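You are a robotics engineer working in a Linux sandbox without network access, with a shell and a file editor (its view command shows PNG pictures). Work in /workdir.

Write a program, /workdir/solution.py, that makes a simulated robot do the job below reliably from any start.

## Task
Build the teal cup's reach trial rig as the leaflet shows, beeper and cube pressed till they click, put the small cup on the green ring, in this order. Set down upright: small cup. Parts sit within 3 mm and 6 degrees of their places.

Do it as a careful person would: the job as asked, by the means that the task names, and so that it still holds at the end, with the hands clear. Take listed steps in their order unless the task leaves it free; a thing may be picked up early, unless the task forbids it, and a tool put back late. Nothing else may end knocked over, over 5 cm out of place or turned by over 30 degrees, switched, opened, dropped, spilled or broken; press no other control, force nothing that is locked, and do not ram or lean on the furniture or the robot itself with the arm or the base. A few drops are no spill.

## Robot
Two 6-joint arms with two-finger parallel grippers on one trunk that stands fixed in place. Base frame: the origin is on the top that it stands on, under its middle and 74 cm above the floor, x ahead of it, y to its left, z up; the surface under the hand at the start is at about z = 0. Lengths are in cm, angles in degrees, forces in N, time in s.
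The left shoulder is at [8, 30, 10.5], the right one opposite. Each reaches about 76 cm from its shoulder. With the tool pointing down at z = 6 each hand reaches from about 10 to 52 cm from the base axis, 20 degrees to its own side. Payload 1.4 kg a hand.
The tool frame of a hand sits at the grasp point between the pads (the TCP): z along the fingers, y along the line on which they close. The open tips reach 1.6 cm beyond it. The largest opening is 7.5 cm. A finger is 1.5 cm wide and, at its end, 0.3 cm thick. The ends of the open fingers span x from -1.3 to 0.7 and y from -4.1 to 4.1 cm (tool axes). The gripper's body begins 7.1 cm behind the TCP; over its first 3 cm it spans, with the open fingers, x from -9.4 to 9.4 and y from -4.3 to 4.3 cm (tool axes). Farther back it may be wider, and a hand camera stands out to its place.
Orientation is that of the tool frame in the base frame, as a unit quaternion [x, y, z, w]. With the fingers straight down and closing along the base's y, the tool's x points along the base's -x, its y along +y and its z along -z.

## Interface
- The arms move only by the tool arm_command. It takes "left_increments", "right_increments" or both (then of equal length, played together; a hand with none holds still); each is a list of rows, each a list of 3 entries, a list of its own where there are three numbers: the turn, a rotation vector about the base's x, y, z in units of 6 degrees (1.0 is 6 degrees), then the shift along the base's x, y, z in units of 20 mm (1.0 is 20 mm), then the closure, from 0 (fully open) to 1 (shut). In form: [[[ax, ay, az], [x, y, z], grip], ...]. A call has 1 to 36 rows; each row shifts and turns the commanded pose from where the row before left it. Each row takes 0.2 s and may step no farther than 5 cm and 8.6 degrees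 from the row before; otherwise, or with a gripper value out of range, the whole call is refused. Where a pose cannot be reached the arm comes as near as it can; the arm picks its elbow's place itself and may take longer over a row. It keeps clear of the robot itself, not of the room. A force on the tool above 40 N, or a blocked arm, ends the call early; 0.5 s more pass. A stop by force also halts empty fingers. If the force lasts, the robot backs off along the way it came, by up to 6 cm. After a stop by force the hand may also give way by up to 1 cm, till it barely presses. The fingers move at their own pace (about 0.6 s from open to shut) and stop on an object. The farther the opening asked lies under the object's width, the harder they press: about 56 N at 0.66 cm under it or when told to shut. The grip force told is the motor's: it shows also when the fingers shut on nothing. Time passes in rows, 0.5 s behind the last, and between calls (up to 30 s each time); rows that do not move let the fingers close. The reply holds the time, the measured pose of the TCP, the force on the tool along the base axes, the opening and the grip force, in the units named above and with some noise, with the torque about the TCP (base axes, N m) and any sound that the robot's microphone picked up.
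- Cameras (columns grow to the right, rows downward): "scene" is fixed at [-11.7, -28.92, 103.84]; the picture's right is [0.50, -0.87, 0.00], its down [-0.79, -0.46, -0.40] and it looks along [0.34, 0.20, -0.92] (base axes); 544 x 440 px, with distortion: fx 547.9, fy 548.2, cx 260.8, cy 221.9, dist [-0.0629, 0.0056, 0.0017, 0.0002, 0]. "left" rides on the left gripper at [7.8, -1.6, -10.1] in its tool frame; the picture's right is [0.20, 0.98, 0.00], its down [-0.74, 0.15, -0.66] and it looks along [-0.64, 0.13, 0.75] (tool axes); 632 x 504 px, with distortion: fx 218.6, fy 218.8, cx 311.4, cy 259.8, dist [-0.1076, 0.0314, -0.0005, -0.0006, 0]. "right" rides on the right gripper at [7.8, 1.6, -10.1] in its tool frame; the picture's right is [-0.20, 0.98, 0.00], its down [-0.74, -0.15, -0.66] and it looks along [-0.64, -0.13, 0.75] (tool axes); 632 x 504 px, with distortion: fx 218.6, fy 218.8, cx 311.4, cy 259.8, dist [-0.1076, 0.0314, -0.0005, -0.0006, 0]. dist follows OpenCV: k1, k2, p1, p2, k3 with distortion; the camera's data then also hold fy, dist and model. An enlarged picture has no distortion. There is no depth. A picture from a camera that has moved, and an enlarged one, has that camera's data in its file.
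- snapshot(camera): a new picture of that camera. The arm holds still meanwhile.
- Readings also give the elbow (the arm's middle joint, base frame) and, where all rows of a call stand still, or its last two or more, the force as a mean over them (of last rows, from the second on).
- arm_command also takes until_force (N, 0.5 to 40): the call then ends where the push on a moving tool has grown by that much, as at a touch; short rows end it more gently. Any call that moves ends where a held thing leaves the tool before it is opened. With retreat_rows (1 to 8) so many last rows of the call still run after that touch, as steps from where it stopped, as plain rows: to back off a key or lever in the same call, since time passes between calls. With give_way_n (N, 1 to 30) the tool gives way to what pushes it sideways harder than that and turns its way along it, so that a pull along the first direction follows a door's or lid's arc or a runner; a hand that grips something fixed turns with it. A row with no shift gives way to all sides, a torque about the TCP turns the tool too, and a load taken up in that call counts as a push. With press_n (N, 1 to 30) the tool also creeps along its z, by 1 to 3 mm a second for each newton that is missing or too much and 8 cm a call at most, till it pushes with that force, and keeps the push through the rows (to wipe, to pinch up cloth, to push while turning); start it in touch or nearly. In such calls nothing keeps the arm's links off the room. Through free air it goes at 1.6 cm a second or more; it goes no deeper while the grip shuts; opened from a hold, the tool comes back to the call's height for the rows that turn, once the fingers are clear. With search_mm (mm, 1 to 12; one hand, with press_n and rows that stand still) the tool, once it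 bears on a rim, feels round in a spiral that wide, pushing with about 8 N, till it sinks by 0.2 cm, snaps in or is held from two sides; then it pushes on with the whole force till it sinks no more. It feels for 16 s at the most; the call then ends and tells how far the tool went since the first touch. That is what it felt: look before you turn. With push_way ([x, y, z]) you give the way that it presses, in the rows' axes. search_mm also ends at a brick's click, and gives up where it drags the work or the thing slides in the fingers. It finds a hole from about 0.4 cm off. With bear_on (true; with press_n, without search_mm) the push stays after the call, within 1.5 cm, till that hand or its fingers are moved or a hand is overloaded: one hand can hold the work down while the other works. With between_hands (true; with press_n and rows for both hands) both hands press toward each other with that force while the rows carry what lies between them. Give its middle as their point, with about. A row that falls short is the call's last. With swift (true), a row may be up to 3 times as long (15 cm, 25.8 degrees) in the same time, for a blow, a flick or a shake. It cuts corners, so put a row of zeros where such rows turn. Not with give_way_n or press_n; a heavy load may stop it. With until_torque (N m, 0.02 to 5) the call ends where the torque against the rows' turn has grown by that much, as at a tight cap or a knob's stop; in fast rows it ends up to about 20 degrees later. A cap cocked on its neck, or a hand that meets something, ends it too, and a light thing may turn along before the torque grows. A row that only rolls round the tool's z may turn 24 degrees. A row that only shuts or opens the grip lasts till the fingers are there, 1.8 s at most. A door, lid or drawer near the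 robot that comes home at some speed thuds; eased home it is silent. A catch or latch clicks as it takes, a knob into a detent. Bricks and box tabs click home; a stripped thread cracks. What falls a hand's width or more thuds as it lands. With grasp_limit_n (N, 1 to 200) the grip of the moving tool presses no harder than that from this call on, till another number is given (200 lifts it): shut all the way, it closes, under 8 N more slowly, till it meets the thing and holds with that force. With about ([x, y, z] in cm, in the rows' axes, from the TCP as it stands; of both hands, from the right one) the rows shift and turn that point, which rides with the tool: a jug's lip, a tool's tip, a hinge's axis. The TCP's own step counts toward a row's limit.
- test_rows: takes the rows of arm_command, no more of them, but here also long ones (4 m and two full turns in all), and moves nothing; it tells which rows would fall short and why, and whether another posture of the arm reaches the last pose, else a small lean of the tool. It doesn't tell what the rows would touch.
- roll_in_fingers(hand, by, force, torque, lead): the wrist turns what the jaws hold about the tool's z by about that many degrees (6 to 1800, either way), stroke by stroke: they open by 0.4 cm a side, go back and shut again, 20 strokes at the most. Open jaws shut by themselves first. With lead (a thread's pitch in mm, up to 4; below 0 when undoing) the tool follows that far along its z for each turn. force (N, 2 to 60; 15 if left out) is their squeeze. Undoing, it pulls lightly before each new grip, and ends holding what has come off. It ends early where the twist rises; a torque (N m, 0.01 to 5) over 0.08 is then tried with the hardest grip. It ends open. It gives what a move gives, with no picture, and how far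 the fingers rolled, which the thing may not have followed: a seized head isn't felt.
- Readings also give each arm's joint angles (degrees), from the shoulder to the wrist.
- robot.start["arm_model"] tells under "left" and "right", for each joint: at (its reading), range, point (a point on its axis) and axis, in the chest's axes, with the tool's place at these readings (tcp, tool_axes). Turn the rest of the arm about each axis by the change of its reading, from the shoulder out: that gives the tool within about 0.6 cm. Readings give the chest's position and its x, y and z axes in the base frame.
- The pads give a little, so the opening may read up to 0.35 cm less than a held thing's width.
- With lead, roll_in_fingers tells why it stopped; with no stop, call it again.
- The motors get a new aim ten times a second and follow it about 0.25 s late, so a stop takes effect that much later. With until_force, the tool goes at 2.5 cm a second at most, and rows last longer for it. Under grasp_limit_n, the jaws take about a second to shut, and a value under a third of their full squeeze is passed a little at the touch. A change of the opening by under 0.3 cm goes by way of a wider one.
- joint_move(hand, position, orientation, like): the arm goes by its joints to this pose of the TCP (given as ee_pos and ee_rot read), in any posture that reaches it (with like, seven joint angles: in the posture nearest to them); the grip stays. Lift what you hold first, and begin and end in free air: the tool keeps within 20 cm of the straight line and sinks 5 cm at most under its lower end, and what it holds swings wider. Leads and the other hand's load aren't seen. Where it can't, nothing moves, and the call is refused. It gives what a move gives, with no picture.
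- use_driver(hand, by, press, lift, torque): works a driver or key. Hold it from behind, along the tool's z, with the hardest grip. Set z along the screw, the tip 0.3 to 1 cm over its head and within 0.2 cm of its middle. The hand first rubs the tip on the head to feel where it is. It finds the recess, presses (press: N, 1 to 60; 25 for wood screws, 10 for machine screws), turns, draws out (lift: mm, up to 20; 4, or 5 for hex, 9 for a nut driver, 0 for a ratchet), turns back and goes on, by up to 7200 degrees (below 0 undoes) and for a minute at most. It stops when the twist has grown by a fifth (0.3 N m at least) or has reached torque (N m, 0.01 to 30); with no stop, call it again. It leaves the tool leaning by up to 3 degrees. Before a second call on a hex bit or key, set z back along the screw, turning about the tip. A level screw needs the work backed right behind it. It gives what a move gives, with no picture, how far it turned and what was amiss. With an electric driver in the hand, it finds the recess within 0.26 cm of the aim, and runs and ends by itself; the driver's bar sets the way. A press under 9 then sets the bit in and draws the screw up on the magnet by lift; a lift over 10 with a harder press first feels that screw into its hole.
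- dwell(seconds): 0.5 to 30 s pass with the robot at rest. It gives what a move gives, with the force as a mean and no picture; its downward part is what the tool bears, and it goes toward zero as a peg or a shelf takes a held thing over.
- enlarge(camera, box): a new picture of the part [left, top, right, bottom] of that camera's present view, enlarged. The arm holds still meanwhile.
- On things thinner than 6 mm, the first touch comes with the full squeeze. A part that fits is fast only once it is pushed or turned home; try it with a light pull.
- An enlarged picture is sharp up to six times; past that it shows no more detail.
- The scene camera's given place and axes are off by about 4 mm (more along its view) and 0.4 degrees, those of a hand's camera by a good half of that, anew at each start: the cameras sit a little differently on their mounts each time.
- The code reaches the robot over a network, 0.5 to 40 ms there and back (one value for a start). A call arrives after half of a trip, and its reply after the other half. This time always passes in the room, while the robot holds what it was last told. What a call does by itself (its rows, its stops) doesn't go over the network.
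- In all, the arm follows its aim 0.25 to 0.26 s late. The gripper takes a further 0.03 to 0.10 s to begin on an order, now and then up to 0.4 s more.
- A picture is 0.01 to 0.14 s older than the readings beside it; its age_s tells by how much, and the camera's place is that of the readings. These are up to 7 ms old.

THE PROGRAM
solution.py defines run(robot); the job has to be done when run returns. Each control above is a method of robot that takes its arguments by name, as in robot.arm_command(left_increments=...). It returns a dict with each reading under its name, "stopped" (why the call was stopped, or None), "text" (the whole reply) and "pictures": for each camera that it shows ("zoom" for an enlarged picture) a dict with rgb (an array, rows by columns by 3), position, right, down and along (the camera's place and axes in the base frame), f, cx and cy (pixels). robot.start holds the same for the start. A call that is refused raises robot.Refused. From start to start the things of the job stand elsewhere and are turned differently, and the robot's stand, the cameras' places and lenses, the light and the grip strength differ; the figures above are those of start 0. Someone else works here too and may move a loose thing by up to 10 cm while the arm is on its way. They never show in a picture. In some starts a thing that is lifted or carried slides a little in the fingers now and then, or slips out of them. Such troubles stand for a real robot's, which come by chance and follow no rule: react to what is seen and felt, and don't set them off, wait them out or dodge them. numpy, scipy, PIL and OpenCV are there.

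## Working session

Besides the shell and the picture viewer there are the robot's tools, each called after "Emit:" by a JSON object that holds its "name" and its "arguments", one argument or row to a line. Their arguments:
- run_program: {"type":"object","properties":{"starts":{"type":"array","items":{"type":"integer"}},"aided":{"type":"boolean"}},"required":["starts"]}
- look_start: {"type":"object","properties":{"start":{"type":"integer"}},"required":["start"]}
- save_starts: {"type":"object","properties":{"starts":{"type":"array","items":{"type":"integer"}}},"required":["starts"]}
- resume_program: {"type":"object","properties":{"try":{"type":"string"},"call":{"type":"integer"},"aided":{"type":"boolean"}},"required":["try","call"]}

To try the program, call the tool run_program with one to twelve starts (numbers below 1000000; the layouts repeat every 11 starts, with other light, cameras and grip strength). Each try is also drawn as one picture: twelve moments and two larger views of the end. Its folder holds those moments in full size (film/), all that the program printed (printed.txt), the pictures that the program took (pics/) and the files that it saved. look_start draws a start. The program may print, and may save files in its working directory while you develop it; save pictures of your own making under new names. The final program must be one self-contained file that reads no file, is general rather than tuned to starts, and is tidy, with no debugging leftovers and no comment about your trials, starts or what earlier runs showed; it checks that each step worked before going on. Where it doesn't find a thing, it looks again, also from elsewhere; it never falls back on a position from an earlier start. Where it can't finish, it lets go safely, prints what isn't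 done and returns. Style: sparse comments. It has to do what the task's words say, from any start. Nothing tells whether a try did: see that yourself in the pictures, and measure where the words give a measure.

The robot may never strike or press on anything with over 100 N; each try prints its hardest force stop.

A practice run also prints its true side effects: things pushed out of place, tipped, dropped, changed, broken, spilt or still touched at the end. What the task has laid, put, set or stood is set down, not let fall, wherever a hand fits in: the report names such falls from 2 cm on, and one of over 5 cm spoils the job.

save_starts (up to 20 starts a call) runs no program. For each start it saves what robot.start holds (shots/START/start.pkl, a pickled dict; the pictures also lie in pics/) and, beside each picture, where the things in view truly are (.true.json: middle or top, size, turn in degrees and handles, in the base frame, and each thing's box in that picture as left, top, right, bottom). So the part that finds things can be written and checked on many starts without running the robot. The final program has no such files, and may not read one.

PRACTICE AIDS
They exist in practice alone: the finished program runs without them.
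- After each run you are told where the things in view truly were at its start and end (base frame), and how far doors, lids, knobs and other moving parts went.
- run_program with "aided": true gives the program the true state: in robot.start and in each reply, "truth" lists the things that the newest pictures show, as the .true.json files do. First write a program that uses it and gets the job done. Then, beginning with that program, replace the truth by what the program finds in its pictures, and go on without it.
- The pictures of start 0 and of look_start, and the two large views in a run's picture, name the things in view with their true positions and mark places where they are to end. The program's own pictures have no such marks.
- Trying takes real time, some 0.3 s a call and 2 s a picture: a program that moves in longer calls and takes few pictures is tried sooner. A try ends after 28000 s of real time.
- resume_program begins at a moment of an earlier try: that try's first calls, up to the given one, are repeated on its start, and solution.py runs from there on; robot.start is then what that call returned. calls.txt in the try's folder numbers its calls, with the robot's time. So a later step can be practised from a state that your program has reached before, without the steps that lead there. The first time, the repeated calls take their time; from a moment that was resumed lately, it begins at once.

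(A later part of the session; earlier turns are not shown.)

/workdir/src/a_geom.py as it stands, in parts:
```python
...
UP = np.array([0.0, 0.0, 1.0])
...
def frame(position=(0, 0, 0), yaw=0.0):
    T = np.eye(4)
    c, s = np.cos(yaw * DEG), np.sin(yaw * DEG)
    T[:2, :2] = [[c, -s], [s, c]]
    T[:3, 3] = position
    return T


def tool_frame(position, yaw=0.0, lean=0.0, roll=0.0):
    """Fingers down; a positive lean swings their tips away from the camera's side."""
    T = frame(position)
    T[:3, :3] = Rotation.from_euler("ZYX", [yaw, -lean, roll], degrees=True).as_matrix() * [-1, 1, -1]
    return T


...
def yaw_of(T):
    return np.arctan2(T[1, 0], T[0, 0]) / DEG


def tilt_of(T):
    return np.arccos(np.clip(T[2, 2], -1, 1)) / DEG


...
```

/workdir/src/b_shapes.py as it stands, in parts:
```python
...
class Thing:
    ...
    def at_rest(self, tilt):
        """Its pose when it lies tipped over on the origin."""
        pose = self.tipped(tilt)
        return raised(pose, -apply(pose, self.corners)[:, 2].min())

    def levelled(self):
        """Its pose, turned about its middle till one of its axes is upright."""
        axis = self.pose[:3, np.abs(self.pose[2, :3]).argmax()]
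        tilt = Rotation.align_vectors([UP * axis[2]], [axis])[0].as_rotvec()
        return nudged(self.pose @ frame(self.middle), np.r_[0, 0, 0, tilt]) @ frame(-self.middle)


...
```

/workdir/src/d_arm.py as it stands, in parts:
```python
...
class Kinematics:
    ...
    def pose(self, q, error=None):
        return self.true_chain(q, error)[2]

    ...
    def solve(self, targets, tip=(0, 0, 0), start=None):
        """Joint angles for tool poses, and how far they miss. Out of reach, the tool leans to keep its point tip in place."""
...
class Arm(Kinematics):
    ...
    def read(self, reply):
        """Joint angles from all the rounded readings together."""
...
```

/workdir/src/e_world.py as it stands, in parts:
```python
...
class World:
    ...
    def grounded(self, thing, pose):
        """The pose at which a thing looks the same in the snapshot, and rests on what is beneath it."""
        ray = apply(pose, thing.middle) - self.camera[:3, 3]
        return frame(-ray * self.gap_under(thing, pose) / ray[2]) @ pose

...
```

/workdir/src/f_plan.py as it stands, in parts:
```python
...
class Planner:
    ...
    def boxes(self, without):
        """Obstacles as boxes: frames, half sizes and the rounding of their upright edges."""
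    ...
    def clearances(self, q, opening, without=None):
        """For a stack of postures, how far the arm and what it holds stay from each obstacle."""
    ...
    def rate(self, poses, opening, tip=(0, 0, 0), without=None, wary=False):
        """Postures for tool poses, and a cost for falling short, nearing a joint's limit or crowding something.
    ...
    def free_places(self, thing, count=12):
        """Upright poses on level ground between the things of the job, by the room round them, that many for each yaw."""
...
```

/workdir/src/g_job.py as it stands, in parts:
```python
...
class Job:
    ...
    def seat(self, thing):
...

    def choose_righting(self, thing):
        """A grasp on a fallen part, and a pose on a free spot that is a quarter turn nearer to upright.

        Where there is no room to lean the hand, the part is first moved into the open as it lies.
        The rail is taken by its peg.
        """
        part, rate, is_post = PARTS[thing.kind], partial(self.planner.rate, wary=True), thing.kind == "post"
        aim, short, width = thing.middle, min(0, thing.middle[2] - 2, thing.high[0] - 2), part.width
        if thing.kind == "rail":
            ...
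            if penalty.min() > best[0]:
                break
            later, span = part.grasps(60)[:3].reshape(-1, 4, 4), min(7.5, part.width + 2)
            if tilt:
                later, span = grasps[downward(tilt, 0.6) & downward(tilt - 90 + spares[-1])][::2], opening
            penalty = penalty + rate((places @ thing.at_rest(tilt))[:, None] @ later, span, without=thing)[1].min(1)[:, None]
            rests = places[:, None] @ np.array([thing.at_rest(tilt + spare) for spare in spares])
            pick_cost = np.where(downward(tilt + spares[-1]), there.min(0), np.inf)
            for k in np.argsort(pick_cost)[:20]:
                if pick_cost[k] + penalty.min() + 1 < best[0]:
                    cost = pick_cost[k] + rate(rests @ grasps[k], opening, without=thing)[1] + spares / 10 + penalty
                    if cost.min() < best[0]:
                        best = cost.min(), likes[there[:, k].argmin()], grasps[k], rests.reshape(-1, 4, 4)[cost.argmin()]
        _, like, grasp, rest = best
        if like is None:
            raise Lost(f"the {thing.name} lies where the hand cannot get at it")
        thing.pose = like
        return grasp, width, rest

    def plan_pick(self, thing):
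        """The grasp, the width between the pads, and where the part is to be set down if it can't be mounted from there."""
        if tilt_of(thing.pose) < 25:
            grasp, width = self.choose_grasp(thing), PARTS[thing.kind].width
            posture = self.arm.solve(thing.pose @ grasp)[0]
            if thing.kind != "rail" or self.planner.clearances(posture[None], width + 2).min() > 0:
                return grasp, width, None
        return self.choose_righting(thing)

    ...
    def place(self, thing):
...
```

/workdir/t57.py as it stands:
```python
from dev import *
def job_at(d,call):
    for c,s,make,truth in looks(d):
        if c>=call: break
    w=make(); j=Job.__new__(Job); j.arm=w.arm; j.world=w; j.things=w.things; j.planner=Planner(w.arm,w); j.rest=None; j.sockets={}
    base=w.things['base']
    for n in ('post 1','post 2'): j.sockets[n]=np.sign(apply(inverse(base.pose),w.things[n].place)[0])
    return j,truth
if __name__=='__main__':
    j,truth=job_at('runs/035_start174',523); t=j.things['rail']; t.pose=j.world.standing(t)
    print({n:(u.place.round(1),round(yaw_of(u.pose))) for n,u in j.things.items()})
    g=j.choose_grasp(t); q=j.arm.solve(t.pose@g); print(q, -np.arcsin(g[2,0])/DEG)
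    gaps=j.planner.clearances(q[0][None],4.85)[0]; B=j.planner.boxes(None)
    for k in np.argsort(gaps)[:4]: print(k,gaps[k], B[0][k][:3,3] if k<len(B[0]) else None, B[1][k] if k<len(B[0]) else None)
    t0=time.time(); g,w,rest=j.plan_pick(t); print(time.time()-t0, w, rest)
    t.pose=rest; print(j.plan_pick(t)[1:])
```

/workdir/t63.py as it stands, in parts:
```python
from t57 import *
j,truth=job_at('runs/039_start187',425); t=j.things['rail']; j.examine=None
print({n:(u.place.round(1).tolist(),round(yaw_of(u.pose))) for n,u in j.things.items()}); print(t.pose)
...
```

```bash
cd /workdir && cat > t64.py <<'E'
from t57 import *
import inspect
j,truth=job_at('runs/039_start187',425); t=j.things['rail']; j.examine=None
print({n:(u.place.round(1).tolist(),round(yaw_of(u.pose))) for n,u in j.things.items()}); print(t.pose)
t.pose=j.world.grounded(t,t.levelled())
P=j.planner.free_places(t); print(len(P)); print(np.array([[*p[:3,3],yaw_of(p)] for p in P]).round(0).tolist())
src=open('src/g_job.py').read()
import textwrap
f=src[src.index('    def choose_righting'):src.index('    def plan_pick')]
f=f.replace("            for k in np.argsort(pick_cost)[:20]:","            print('tilt',tilt,'penalty',np.sort(penalty.ravel())[:6].round(1),'pick',np.sort(pick_cost)[:6].round(1), 'there', np.sort(there.min(0))[:5].round(1))\n            for k in np.argsort(pick_cost)[:20]:")
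f=f.replace("                    if cost.min() < best[0]:","                    print('  ',k,pick_cost[k].round(1),cost.min().round(1), rests.reshape(-1,4,4)[cost.argmin()][:3,3].round())\n                    if cost.min() < best[0]:")
g=dict(globals()); exec(textwrap.dedent(f),g)
out=g['choose_righting'](j,t); print(out[2][:3,3], tilt_of(out[2]))
j.rest=out[2]; t.pose=out[2]
out=g['choose_righting'](j,t); print(out[2][:3,3], tilt_of(out[2]))
E
OMP_NUM_THREADS=1 python3 t64.py; grep -n '!!\|Setback' runs/039_start187/debug.txt | cut -c1-170 | sed -n 1,60p
```

```text
{'base': ([25.3, -18.6, 0.0], -91), 'cup': ([28.3, -41.7, 0.0], -140), 'board': ([21.8, 9.9, 0.0], -100), 'post 1': ([31.0, -10.7, 1.4], -92), 'post 2': ([30.7, -26.7, 1.3], -91), 'cube': ([20.7, 6.5, 0.8], -100), 'beeper': ([23.4, -12.6, 1.5], -121), 'screen': ([30.8, -18.8, 3.6], -91), 'rail': ([16.4, 9.1, 2.3], 80)}
[[ 0.17 -0.   -0.99 16.39]
 [ 0.99  0.    0.17  9.11]
 [ 0.   -1.    0.    2.25]
 [ 0.    0.    0.    1.  ]]
14
[[16.0, -42.0, 0.0, 80.0], [16.0, -42.0, 0.0, -100.0], [15.0, 9.0, 1.0, -100.0], [15.0, 9.0, 1.0, 80.0], [17.0, -42.0, 0.0, 50.0], [17.0, -42.0, 0.0, -130.0], [19.0, -42.0, 0.0, 110.0], [19.0, -42.0, 0.0, -70.0], [21.0, -41.0, 0.0, -100.0], [21.0, -41.0, 0.0, 80.0], [26.0, -34.0, 0.0, 170.0], [26.0, -34.0, 0.0, -10.0], [27.0, -35.0, 0.0, 20.0], [27.0, -35.0, 0.0, -160.0]]
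tilt 0 penalty [1.1 1.1 5.  5.  8.7 8.7] pick [1.6 2.4 3.3 5.  6.1 6.9] there [1.4 1.5 1.6 1.7 2.4]
   68 1.6 38.0 [ 18. -42.   1.]
   67 2.4 31.7 [ 18. -42.   1.]
   66 3.3 21.7 [ 18. -42.   1.]
   65 5.0 21.6 [ 18. -42.   1.]
   121 6.1 30.9 [16.  9.  1.]
   122 6.9 21.6 [16.  9.  1.]
   114 7.1 55.1 [ 18. -42.   1.]
   120 7.2 39.9 [ 18. -42.   1.]
   115 7.5 50.3 [ 18. -42.   1.]
   113 8.6 62.6 [ 18. -42.   1.]
   119 8.6 41.0 [ 18. -42.   1.]
   116 9.4 48.2 [ 18. -42.   1.]
   112 10.4 70.5 [ 18. -42.   1.]
   118 10.7 42.8 [ 18. -42.   1.]
   117 11.4 46.2 [ 18. -42.   1.]
tilt 90 penalty [ 5.2  5.2 10.9 11.1 11.9 12.1] pick [1.4 1.5 1.6 1.7 2.4 3.3] there [1.4 1.5 1.6 1.7 2.4]
   70 1.4 6.7 [16.  9.  2.]
[16.48  9.02  2.22] 89.99999999998434
tilt 0 penalty [1.1 1.1 5.  5.  8.7 8.7] pick [1.5 2.3 3.2 4.8 6.1 6.7] there [1.4 1.4 1.5 1.7 2.3]
   68 1.5 37.9 [ 18. -42.   1.]
   67 2.3 31.6 [ 18. -42.   1.]
   66 3.2 21.6 [ 18. -42.   1.]
   65 4.8 21.4 [ 18. -42.   1.]
   121 6.1 30.9 [16.  9.  1.]
   122 6.7 21.4 [16.  9.  1.]
   114 7.1 55.1 [ 18. -42.   1.]
   120 7.1 39.8 [ 18. -42.   1.]
   115 7.5 50.3 [ 18. -42.   1.]
   119 8.5 40.8 [ 18. -42.   1.]
   113 8.6 62.6 [ 18. -42.   1.]
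   116 9.4 48.2 [ 18. -42.   1.]
   112 10.4 70.5 [ 18. -42.   1.]
   118 10.6 42.7 [ 18. -42.   1.]
   117 11.4 46.2 [ 18. -42.   1.]
   64 17.6 23.1 [16.  9.  1.]
   123 19.0 24.3 [16.  9.  1.]
tilt 90 penalty [12.2 12.2 17.9 18.1 18.9 19.1] pick [1.4 1.4 1.5 1.7 2.3 3.2] there [1.4 1.4 1.5 1.7 2.3]
   69 1.4 13.8 [16.  9.  2.]
[16.48  9.02  2.22] 89.99999999998434
108:Setback: the beeper did not go into its place.
109:   !! recover 66
122:   !! look_at 74
130:   !! EXAM 77 beeper [19.7  0.2  2. ] 0 False true ([20.5, -0.3, 2.0], -102.0, 0)
163:   !! 99 arm_command None ['heard: snap']
190:   !! SCAN 119 post 2 0.3
261:Setback: the post 2 did not go into its place.
262:   !! recover 160
266:   !! SCAN 163 post 2 0.3
277:   !! look_at 169
283:   !! EXAM 172 post 2 [21.7 11.9  6.3] 0 False true ([22.8, 11.4, 6.3], -103.0, 0)
360:Setback: the arm was held up (it fell short).
361:   !! recover 220
378:   !! SCAN 233 post 1 0.3
448:Setback: the post 1 did not go into its place.
449:   !! recover 273
453:   !! SCAN 276 post 1 0.3
464:   !! look_at 282
470:   !! EXAM 285 post 1 [22.8 18.3  6.3] 0 False true ([24.1, 17.7, 6.3], -102.0, 0)
487:   !! SCAN 299 post 1 0.3
597:   !! 372 arm_command stopped in row 8 (right hand): the held thing left the tool; the commanded pose is now the measured one ['stopped in row 8 (right hand): the hel
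599:Setback: the arm was held up (stopped in row 8 (right hand): the held thing left the tool; the commanded pose is now the measured one).
600:   !! recover 372
604:   !! look_at 374
608:   !! find rail
620:   !! look_at 376
624:   !! ENDS 378 rail 10 False 0.0
632:   !! EXAM 379 rail [15.1  8.6  2.2] 89 True true ([16.1, 8.3, 2.3], -81.0, 90)
633:   !! RIGHT 15 > 14 at [16.  9.  2.] tilt 90
634:   !! MOVED 380 top rail [16.1  8.3  2.3] -> [17.4 11.1  2.3] -81.0 90
645:   !! look_at 382
655:   !! EXAM 385 rail [16.2 11.4  2.3] 89 True true ([17.4, 11.1, 2.3], -81.0, 90)
656:   !! RIGHT 7 > 6 at [16.  9.  2.] tilt 90
685:   !! look_at 403
695:   !! EXAM 406 rail [15.   9.2  2.3] 89 True true ([16.0, 8.9, 2.3], 78.0, 90)
696:   !! RIGHT 7 > 6 at [16.  9.  2.] tilt 90
724:   !! look_at 423
734:   !! EXAM 426 rail [15.   9.3  2.3] 89 True true ([16.0, 9.0, 2.3], 78.0, 90)
735:   !! RIGHT 7 > 6 at [16.  9.  2.] tilt 90
752:   !! SCAN 437 rail 0.3
765:   !! look_at 444
775:   !! EXAM 447 rail [15.1  9.4  2.3] 89 True true ([16.1, 9.1, 2.3], 78.0, 90)
776:   !! RIGHT 7 > 6 at [16.  9.  2.] tilt 90
803:   !! look_at 463
813:   !! EXAM 466 rail [14.9  9.4  2.3] 89 True true ([16.0, 9.1, 2.3], 78.0, 90)
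814:   !! RIGHT 7 > 6 at [16.  9.  2.] tilt 90
842:   !! look_at 483
852:   !! EXAM 486 rail [15.   9.3  2.3] 89 True true ([16.1, 9.0, 2.3], 79.0, 90)
853:   !! RIGHT 7 > 6 at [16.  9.  2.] tilt 90
879:   !! look_at 501
889:   !! EXAM 504 rail [15.   9.2  2.3] 89 True true ([16.1, 8.9, 2.3], 79.0, 90)
890:   !! RIGHT 7 > 6 at [16.  9.  2.] tilt 90
907:Setback: the rail could not be picked up.
908:   !! recover 513
922:   !! look_at 522
932:   !! EXAM 525 rail [15.   9.2  2.3] 89 True true ([16.1, 8.9, 2.3], 79.0, 90)
933:   !! RIGHT 7 > 6 at [16.  9.  2.] tilt 90
962:   !! look_at 543
972:   !! EXAM 546 rail [15.   9.2  2.3] 89 True true ([16.1, 8.9, 2.3], 79.0, 90)
973:   !! RIGHT 3 > 2 at [16.  9.  2.] tilt 90
```

```bash
cd /workdir && ls runs/039_start187/ runs/039_start187/film | head -40; cat src/b_shapes.py | sed -n 95,250p
```

```text
runs/039_start187/:
calls.txt
debug.txt
film
film.png
fit001.jpg
fit002.jpg
fit003.jpg
fit004.jpg
fit005.jpg
fit006.jpg
fit007.jpg
fit008.jpg
fit009.jpg
fit010.jpg
fit011.jpg
fit012.jpg
fit013.jpg
fit014.jpg
fit015.jpg
fit016.jpg
fit017.jpg
fit018.jpg
fit019.jpg
fit020.jpg
fit021.jpg
fit022.jpg
fit023.jpg
fit024.jpg
fit025.jpg
fit026.jpg
fit027.jpg
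fit028.jpg
fit029.jpg
fit030.jpg
fit031.jpg
fit032.jpg
fit033.jpg
fit034.jpg
fit035.jpg

    def __init__(self, x, y, z, radius, wire, paint):
        super().__init__(x, y, radius - wire, radius + wire, z - wire, z + wire, paint)
        self.middle, self.core, self.wire = np.array([x, y, z]), radius, wire

    def hit(self, origin, rays):
        t, normal = super().hit(origin, rays)
        near = np.flatnonzero(np.isfinite(t))
        for _ in range(14):
            p = origin + t[near, None] * rays[near] - self.middle
            out = p - p * [1, 1, 0] * self.core / norm(p[:, :2])[:, None]
            t[near] += norm(out) - self.wire
        normal[near] = out / norm(out)[:, None]
        t[near[norm(out) > self.wire + 0.002]] = np.inf
        return t, normal

    def edges(self, eye, step):
        a = np.linspace(0, 2 * np.pi, int(2 * np.pi * self.core / step), endpoint=False)
        outward = np.c_[np.cos(a), np.sin(a), 0 * a]
        core, along = self.middle + self.core * outward, np.cross(UP, outward)
        across = np.cross(core - eye, along)
        return [(core + side * self.wire * across / norm(across)[:, None], along) for side in (-1, 1)]


def line(a, b, step):
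    length = norm(b - a)
    count = max(1, int(round(length / step * min(1.0, (4.0 / length) ** 0.35))))
    if length < 0.2:
        count = 0
    shares = (np.arange(count) + 1.0) / (count + 1)
    return a + shares[:, None] * (b - a), np.tile((b - a) / length, (count, 1))


def box(x, y, size_x, size_y, z0, z1, paint):
    return Block([[x + a * size_x / 2, y + b * size_y / 2, z] for a in (-1, 1) for b in (-1, 1) for z in (z0, z1)], paint)


def collar(x, y, inner, outer, z0, z1, paint):
    wall, middle = (outer - inner) / 2, (outer + inner) / 4
    return ([box(x + s * middle, y, wall, outer, z0, z1, paint) for s in (-1, 1)]
            + [box(x, y + s * middle, outer, wall, z0, z1, paint) for s in (-1, 1)])


def marker(yaw):
    """The white patches of the pattern on one side of the cube."""
    patches = np.array([(-2, 0, -1, 0), (-1, 0, 0, 1), (0, 1, -2, -1), (1, 2, -1, 1)]) * 0.427
    return [Block(apply(frame((0, 0, 1.76), yaw), [(x, y, z) for x in (1.8, 1.815) for y in p[:2] for z in p[2:]]), "white")
            for p in patches]


# Every thing has its origin in the middle of its underside; lengths are in cm.
PLATE_TOP, BOARD_TOP, SOCKET_TOP = 1.4, 0.8, 3.6
POST_X, POST_Y, POST_LENGTH = 8.0, 5.5, 11.0
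BEEPER_SEAT, CUP_SEAT = (-6.0, -2.0), (4.0, -2.5)
PEG_WIDTH = 0.95
KIT = {"post 1": (-8.5, -0.5), "post 2": (-2.0, -0.5), "cube": (3.5, -0.5), "beeper": (10.0, -0.5),
       "screen": (0.0, 6.0), "rail": (-1.0, -7.5)}
SHAPES = {
    "base": [box(0, 0, 21.92, 15.9, 0, PLATE_TOP, "plate"),
             Tube(*BEEPER_SEAT, 2.06, 2.44, PLATE_TOP, 2.0, "dark"),
             Ring(*CUP_SEAT, 1.63, 4.01, 0.31, "green"),
             *[b for s in (-1, 1) for b in collar(s * POST_X, POST_Y, 2.2, 3.06, PLATE_TOP, SOCKET_TOP, "dark")],
             *[box(s * POST_X, POST_Y, 2.2, 2.2, PLATE_TOP, 1.45, "dark") for s in (-1, 1)]],
    "board": [box(0, 0, 24.96, 18.0, 0, BOARD_TOP, "board"),
              *[b for post in ("post 1", "post 2") for b in collar(*KIT[post], 2.36, 3.02, BOARD_TOP, 2.0, "board")],
              *[box(s * 5, KIT["screen"][1] + t * 0.7, 1.95, 0.8, BOARD_TOP, 2.4, "board") for s in (-1, 1) for t in (-1, 1)]],
    "beeper": [Tube(0, 0, 0, 1.96, 0, 2.34, "blue"), Tube(0, 0, 0, 1.39, 2.34, 2.37, "white")],
    "post": [box(0, 0, 0.8, 0.8, 0, POST_LENGTH - 0.02, "slot"), box(0, 0, 0.8, 0.8, POST_LENGTH - 0.02, POST_LENGTH, "metal"),
             *[box(a * 0.65, b * 0.65, 0.66, 0.66, 0, POST_LENGTH, "metal") for a in (-1, 1) for b in (-1, 1)]],
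    "screen": [box(0, 0, 14.93, 0.43, 0.02, 7.56, "orange")],
    "rail": [box(0, 0, 18.93, 2.85, 1.03, 1.8, "dark"), box(0, 0, PEG_WIDTH, PEG_WIDTH, 1.8, 3.0, "dark"),
             *[box(s * 8.025, 0, 2.88, 2.85, 0, 1.03, "dark") for s in (-1, 1)]],
    "cube": [box(0, 0, 3.6, 3.6, 0, 3.58, "white"), *[b for yaw in range(0, 360, 90) for b in marker(yaw)],
             box(0, 0, 3.62, 2.56, 0.48, 3.04, "dark"), box(0, 0, 2.56, 3.62, 0.48, 3.04, "dark")],
    "cup": [Band(0, 0, 3.18, 3.31, 0, 3.03, "teal"), Tube(0, 0, 3.2, 3.312, 0.22, 0.38, "white"),
            Tube(0, 0, 3.18, 3.33, 3.03, 5.68, "yellow"), Tube(0, 0, 3.18, 3.31, 5.68, 8.08, "teal"),
            Tube(0, 0, 3.16, 3.18, 0.2, 6.85, "lining"), Band(0, 0, 0, 3.16, 0.15, 0.3, "lining")],
}


# Sections of a finger in the tool frame: z, x of its front and back, y of its inside and outside from the jaw's plane.
FINGER = np.array([[1.56, 0.55, -0.5, 0.02, 0.26], [-1.13, 0.57, -3.0, 0.165, 0.78], [-5.2, 0.58, -7.0, 0.39, 2.42],
                   [-7.1, 0.58, -7.0, 0.39, 2.42]])


def hand_shape(opening, margin=0.0, paint="hand"):
    """The gripper in its tool frame: two tapered fingers, the body and the motor."""
    solids = [Block([[x, side * (opening / 2 + y), z + margin] for z, front, back, inner, outer in FINGER[k:k + 2]
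                     for x in (front + margin, back - margin) for y in (inner - margin, outer + margin)], paint)
              for side in (-1, 1) for k in range(3)]
    return solids + [box(-4.1, 0, 10.6, 2 * max(4.8, opening / 2 + 2.6), -9.5, -6.0, "hand"), box(-4.4, 0, 6.6, 6.6, -18, -9.5, "hand")]


class Thing:
    """A rigid thing at an estimated pose. It moves along with its carrier: another thing, or "camera"."""

    def __init__(self, name, pose, solids=None, carrier=None):
        self.name, self.kind, self.pose, self.carrier = name, name.split()[0], pose, carrier
        self.solids = solids or SHAPES[self.kind]
        corners = np.vstack([s.corners for s in self.solids])
        self.corners, self.low, self.high = corners[ConvexHull(corners).vertices], corners.min(0), corners.max(0)
        self.middle, self.radius = (self.low + self.high) / 2, norm(self.high - self.low) / 2
        self.hinge = 90 * (self.kind == "rail")     # the yaw from its y to the axis about which it tips over
        self.strayed = False
        self.sureness = 0.0                         # of which face is up

    @property
    def place(self):
        return self.pose[:3, 3]

    @property
    def centre(self):
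        return apply(self.pose, self.middle)

    @property
    def top(self):
        return apply(self.pose, self.corners)[:, 2].max()

    def tipped(self, tilt, yaw=0):
        """The move, in its own frame, that tips it over about its middle."""
        axis = frame(yaw=self.hinge + yaw)[:3, 1]
        return nudged(frame(self.middle), np.r_[0, 0, 0, axis * tilt * DEG]) @ frame(-self.middle)

    def at_rest(self, tilt):
        """Its pose when it lies tipped over on the origin."""
        pose = self.tipped(tilt)
        return raised(pose, -apply(pose, self.corners)[:, 2].min())

    def levelled(self):
        """Its pose, turned about its middle till one of its axes is upright."""
        axis = self.pose[:3, np.abs(self.pose[2, :3]).argmax()]
        tilt = Rotation.align_vectors([UP * axis[2]], [axis])[0].as_rotvec()
        return nudged(self.pose @ frame(self.middle), np.r_[0, 0, 0, tilt]) @ frame(-self.middle)


def cast(things, origin, rays):
    """Distance, material, normal and owner of what each unit ray meets first; the table lies behind it all."""
    distance = np.where(rays[:, 2] < -1e-3, -origin[2] / np.minimum(rays[:, 2], -1e-3), 1e3)
    material, owner = np.full(len(rays), MATERIAL["wood"]), np.full(len(rays), -1)
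    normal = np.tile(UP, (len(rays), 1))
    for k, thing in enumerate(things):
        near = np.flatnonzero(norm(np.cross(rays, thing.centre - origin)) < thing.radius + 0.1)
        if not len(near):
            continue
        R = thing.pose[:3, :3]
        local_origin, local_rays = (origin - thing.place) @ R, rays[near] @ R
        for solid in thing.solids:
            t, n = solid.hit(local_origin, local_rays)
            met = t < distance[near]
            at = near[met]
            distance[at], material[at], normal[at], owner[at] = t[met], solid.material, n[met] @ R.T, k
    return distance, material, normal, owner
```

View /workdir/runs/039_start187/film.png

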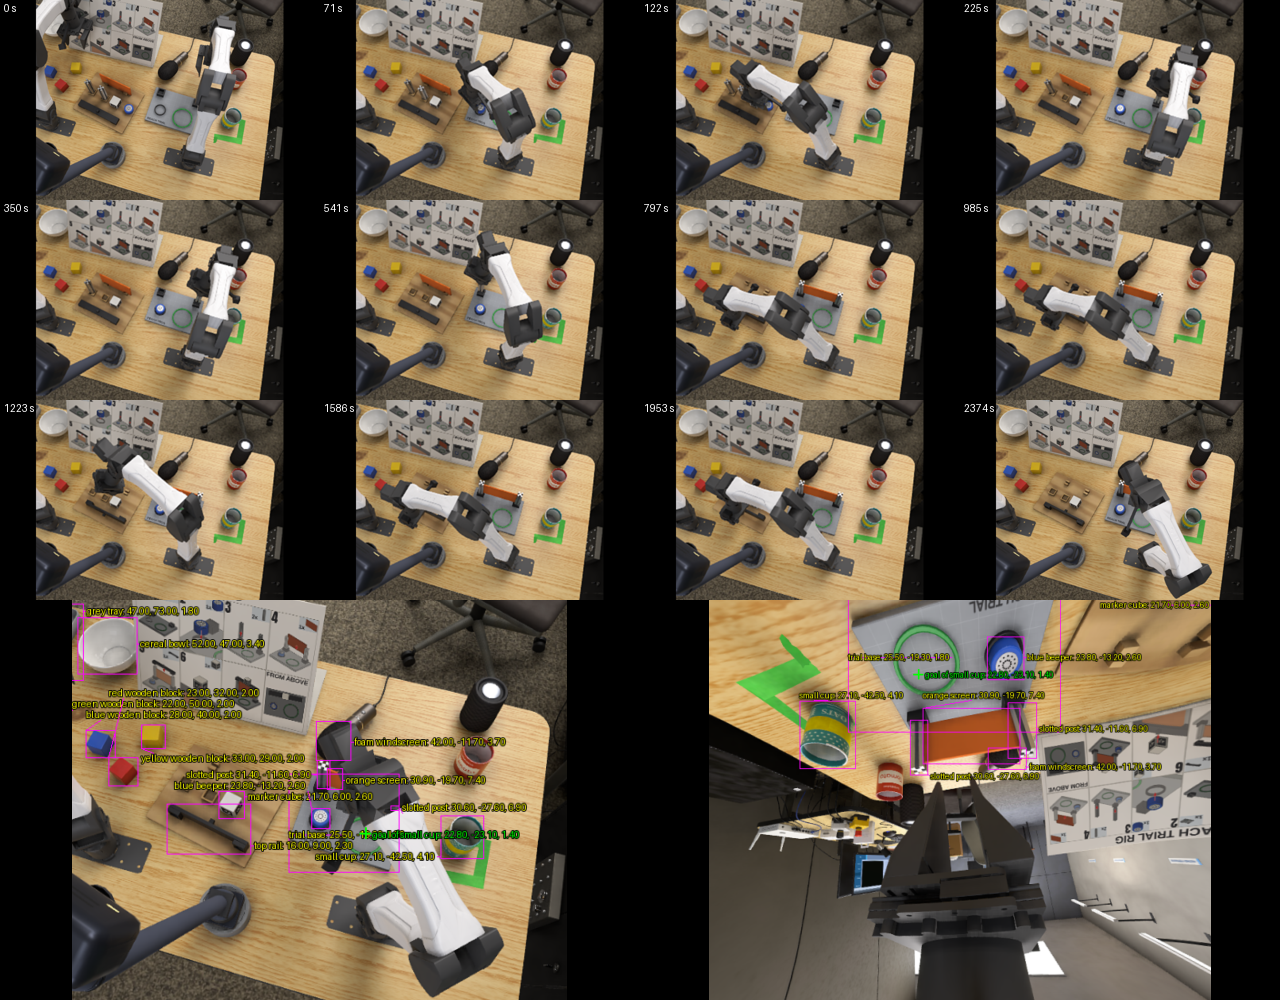

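```bash
cd /workdir && cat > t65.py <<'E'
from t57 import *
j,truth=job_at('runs/039_start187',425); t=j.things['rail']; j.examine=None
t.pose=j.world.grounded(t,t.levelled())
P=j.planner.free_places(t)
aim,short=(0,0,2.7),-1.15
leans=list(range(-180,180,4))
grasps = np.array([tool_frame(aim, t.hinge + yaw, lean) @ frame(short * UP) for yaw in (0, 180) for lean in leans])
def why(T):
    q,miss=j.arm.solve(T[None]); gaps=j.planner.clearances(q,2.95,t)[0]; B=j.planner.boxes(t); k=gaps.argmin()
    return f'q {q[0].round()} miss {miss[0]:.1f} gap {gaps[k]:.1f} {B[0][k][:3,3].round() if k<len(B[0]) else "upper"} cost {j.planner.rate(T[None],2.95,without=t)[1][0]:.1f} wary {j.planner.rate(T[None],2.95,without=t,wary=True)[1][0]:.1f} z {T[:3,2].round(2)}'
for k in (65,66,122):
    print(k,'pick',why(t.pose@grasps[k]), '|', why(t.pose@frame(yaw=180)@grasps[k]))
    for p in P[:4]: print('   ',p[:3,3],round(yaw_of(p)),why(p@t.at_rest(28)@grasps[k]))
S=j.seat(t)
for like in (t.pose,t.pose@frame(yaw=180)):
  for k in range(180):
    T=like@grasps[k]
    if T[2,2]<-0.55 and (S@grasps[k])[2,2]<-0.3:
        c=j.planner.rate(T[None],2.95,wary=True)[1][0]
        if c<15: print(k,'pick',round(c,1),T[:3,2].round(2),[why(S@frame(yaw=y)@grasps[k]) for y in (0,180)])
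E
OMP_NUM_THREADS=1 python3 t65.py
```

```text
65 pick q [ 87.  32.  85.  63.  96. -79.] miss 0.0 gap 0.5 [0. 0. 0.] cost 0.9 wary 3.9 z [ 0.17 -0.03 -0.98] | q [102.  54.  87.  85. 177. 117.] miss 14.1 gap -5.1 [ 0.  0. -5.] cost 233.6 wary 255.4 z [ 0.17 -0.03  0.98]
    [ 16.   -41.72   0.  ] 80 q [-63.   0. 128.  79.  93. 117.] miss 7.3 gap -0.1 [ 28. -42.   4.] cost 30.8 wary 39.5 z [-0.78  0.13 -0.62]
    [ 16.   -41.72   0.  ] -100 q [-99. -40. 156.  58.  36. -84.] miss 0.0 gap -2.8 [  6. -30.   0.] cost 76.6 wary 91.6 z [ 0.78 -0.13 -0.62]
    [15.    9.28  0.8 ] -100 q [ 90.  37.  79.  78. 136. 110.] miss 0.0 gap -0.9 [0. 0. 0.] cost 26.1 wary 30.6 z [ 0.78 -0.13 -0.62]
    [15.    9.28  0.8 ] 80 q [  60.   41.   73.   85.   37. -117.] miss 0.0 gap -0.3 [28.  4.  2.] cost 14.9 wary 15.9 z [-0.78  0.13 -0.62]
66 pick q [ 86.  31.  85.  63.  92. -81.] miss 0.0 gap 0.9 [22. 10.  0.] cost 0.1 wary 2.3 z [ 0.1  -0.02 -0.99] | q [102.  54.  86.  87. 177. 117.] miss 14.7 gap -5.1 [ 0.  0. -5.] cost 236.1 wary 258.6 z [ 0.1  -0.02  0.99]
    [ 16.   -41.72   0.  ] 80 q [-62.   3. 126.  80.  94. 117.] miss 7.7 gap -0.8 [ 28. -42.   4.] cost 48.1 wary 57.3 z [-0.82  0.14 -0.56]
    [ 16.   -41.72   0.  ] -100 q [-105.  -36.  156.   60.   32.  -93.] miss 0.0 gap -3.8 [  6. -30.   0.] cost 107.7 wary 123.9 z [ 0.82 -0.14 -0.56]
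    [15.    9.28  0.8 ] -100 q [ 92.  39.  77.  81. 140. 114.] miss 0.0 gap -1.6 [0. 0. 0.] cost 44.4 wary 50.0 z [ 0.82 -0.14 -0.56]
    [15.    9.28  0.8 ] 80 q [  60.   42.   72.   87.   36. -117.] miss 0.5 gap -0.7 [28.  4.  2.] cost 25.4 wary 26.8 z [-0.82  0.14 -0.56]
122 pick q [ 88.  34.  82.  70. 123. 103.] miss 0.0 gap 0.4 [0. 0. 0.] cost 1.0 wary 4.1 z [ 0.61 -0.11 -0.79] | q [104.  69.  78.  87. 169. -26.] miss 12.1 gap -8.1 [ 0.  0. -5.] cost 333.3 wary 351.8 z [ 0.61 -0.11  0.79]
    [ 16.   -41.72   0.  ] 80 q [-38.   6. 126.  69.  98. -22.] miss 0.0 gap -2.5 [ 28. -42.   4.] cost 66.8 wary 67.0 z [-0.4   0.07 -0.91]
    [ 16.   -41.72   0.  ] -100 q [-99. -39. 155.  60.  64.  94.] miss 0.0 gap -0.7 [  6. -30.   0.] cost 21.1 wary 33.8 z [ 0.4  -0.07 -0.91]
    [15.    9.28  0.8 ] -100 q [ 90.  34.  83.  66. 109. -76.] miss 0.0 gap -1.1 [0. 0. 0.] cost 29.6 wary 34.2 z [ 0.4  -0.07 -0.91]
    [15.    9.28  0.8 ] 80 q [60. 37. 79. 70. 63. 72.] miss 0.0 gap -0.3 [21.  7.  3.] cost 10.8 wary 10.8 z [-0.4   0.07 -0.91]
117 pick 11.4 [ 0.3  -0.05 -0.95] ['q [  62.  -33.  154.   30.  145. -117.] miss 2.7 gap 1.8 [ 31. -19.   7.] cost 9.1 wary 19.9 z [ 0.95 -0.02 -0.31]', 'q [10. 18. 84. 87. 71.  6.] miss 11.0 gap -2.4 [68.  0.  0.] cost 98.9 wary 118.0 z [-0.95  0.02 -0.31]']
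118 pick 10.7 [ 0.37 -0.06 -0.93] ['q [  62.  -33.  153.   32.  143. -117.] miss 2.4 gap 1.8 [ 31. -19.   7.] cost 8.2 wary 18.2 z [ 0.93 -0.02 -0.37]', 'q [10. 17. 84. 87. 71.  7.] miss 10.4 gap -2.2 [68.  0.  0.] cost 92.0 wary 110.2 z [-0.93  0.02 -0.37]']
119 pick 8.6 [ 0.43 -0.08 -0.9 ] ['q [  61.  -33.  151.   35.  141. -117.] miss 2.2 gap 1.9 [ 31. -19.   7.] cost 7.5 wary 16.8 z [ 0.9  -0.02 -0.44]', 'q [10. 17. 84. 87. 72.  8.] miss 9.7 gap -2.0 [68.  0.  0.] cost 84.9 wary 102.3 z [-0.9   0.02 -0.44]']
120 pick 7.2 [ 0.49 -0.09 -0.87] ['q [  61.  -33.  149.   38.  139. -117.] miss 2.0 gap 2.0 [ 31. -19.   7.] cost 7.1 wary 15.6 z [ 0.87 -0.02 -0.5 ]', 'q [10. 17. 84. 87. 72.  9.] miss 9.0 gap -1.8 [68.  0.  0.] cost 77.6 wary 94.1 z [-0.87  0.02 -0.5 ]']
121 pick 6.1 [ 0.55 -0.1  -0.83] ['q [  60.  -32.  148.   40.  138. -117.] miss 1.9 gap 2.0 [ 31. -19.   7.] cost 6.8 wary 14.7 z [ 0.83 -0.02 -0.56]', 'q [10. 17. 84. 87. 73. 10.] miss 8.3 gap -1.6 [68.  0.  0.] cost 70.2 wary 85.8 z [-0.83  0.02 -0.56]']
122 pick 6.9 [ 0.61 -0.11 -0.79] ['q [  59.  -32.  146.   43.  136. -117.] miss 2.0 gap 2.1 [ 31. -19.   7.] cost 6.9 wary 14.2 z [ 0.79 -0.01 -0.62]', 'q [11. 16. 84. 87. 73. 11.] miss 7.6 gap -1.4 [68.  0.  0.] cost 62.7 wary 85.0 z [-0.79  0.01 -0.62]']
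27 pick 11.4 [ 0.3  -0.05 -0.95] ['q [10. 18. 84. 87. 71.  6.] miss 11.0 gap -2.4 [68.  0.  0.] cost 98.9 wary 118.0 z [-0.95  0.02 -0.31]', 'q [  62.  -33.  154.   30.  145. -117.] miss 2.7 gap 1.8 [ 31. -19.   7.] cost 9.1 wary 19.9 z [ 0.95 -0.02 -0.31]']
28 pick 10.7 [ 0.37 -0.06 -0.93] ['q [10. 17. 84. 87. 71.  7.] miss 10.4 gap -2.2 [68.  0.  0.] cost 92.0 wary 110.2 z [-0.93  0.02 -0.37]', 'q [  62.  -33.  153.   32.  143. -117.] miss 2.4 gap 1.8 [ 31. -19.   7.] cost 8.2 wary 18.2 z [ 0.93 -0.02 -0.37]']
29 pick 8.6 [ 0.43 -0.08 -0.9 ] ['q [10. 17. 84. 87. 72.  8.] miss 9.7 gap -2.0 [68.  0.  0.] cost 84.9 wary 102.3 z [-0.9   0.02 -0.44]', 'q [  61.  -33.  151.   35.  141. -117.] miss 2.2 gap 1.9 [ 31. -19.   7.] cost 7.5 wary 16.8 z [ 0.9  -0.02 -0.44]']
30 pick 7.2 [ 0.49 -0.09 -0.87] ['q [10. 17. 84. 87. 72.  9.] miss 9.0 gap -1.8 [68.  0.  0.] cost 77.6 wary 94.1 z [-0.87  0.02 -0.5 ]', 'q [  61.  -33.  149.   38.  139. -117.] miss 2.0 gap 2.0 [ 31. -19.   7.] cost 7.1 wary 15.6 z [ 0.87 -0.02 -0.5 ]']
31 pick 6.1 [ 0.55 -0.1  -0.83] ['q [10. 17. 84. 87. 73. 10.] miss 8.3 gap -1.6 [68.  0.  0.] cost 70.2 wary 85.8 z [-0.83  0.02 -0.56]', 'q [  60.  -32.  148.   40.  138. -117.] miss 1.9 gap 2.0 [ 31. -19.   7.] cost 6.8 wary 14.7 z [ 0.83 -0.02 -0.56]']
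32 pick 6.9 [ 0.61 -0.11 -0.79] ['q [11. 16. 84. 87. 73. 11.] miss 7.6 gap -1.4 [68.  0.  0.] cost 62.7 wary 85.0 z [-0.79  0.01 -0.62]', 'q [  59.  -32.  146.   43.  136. -117.] miss 2.0 gap 2.1 [ 31. -19.   7.] cost 6.9 wary 14.2 z [ 0.79 -0.01 -0.62]']
```

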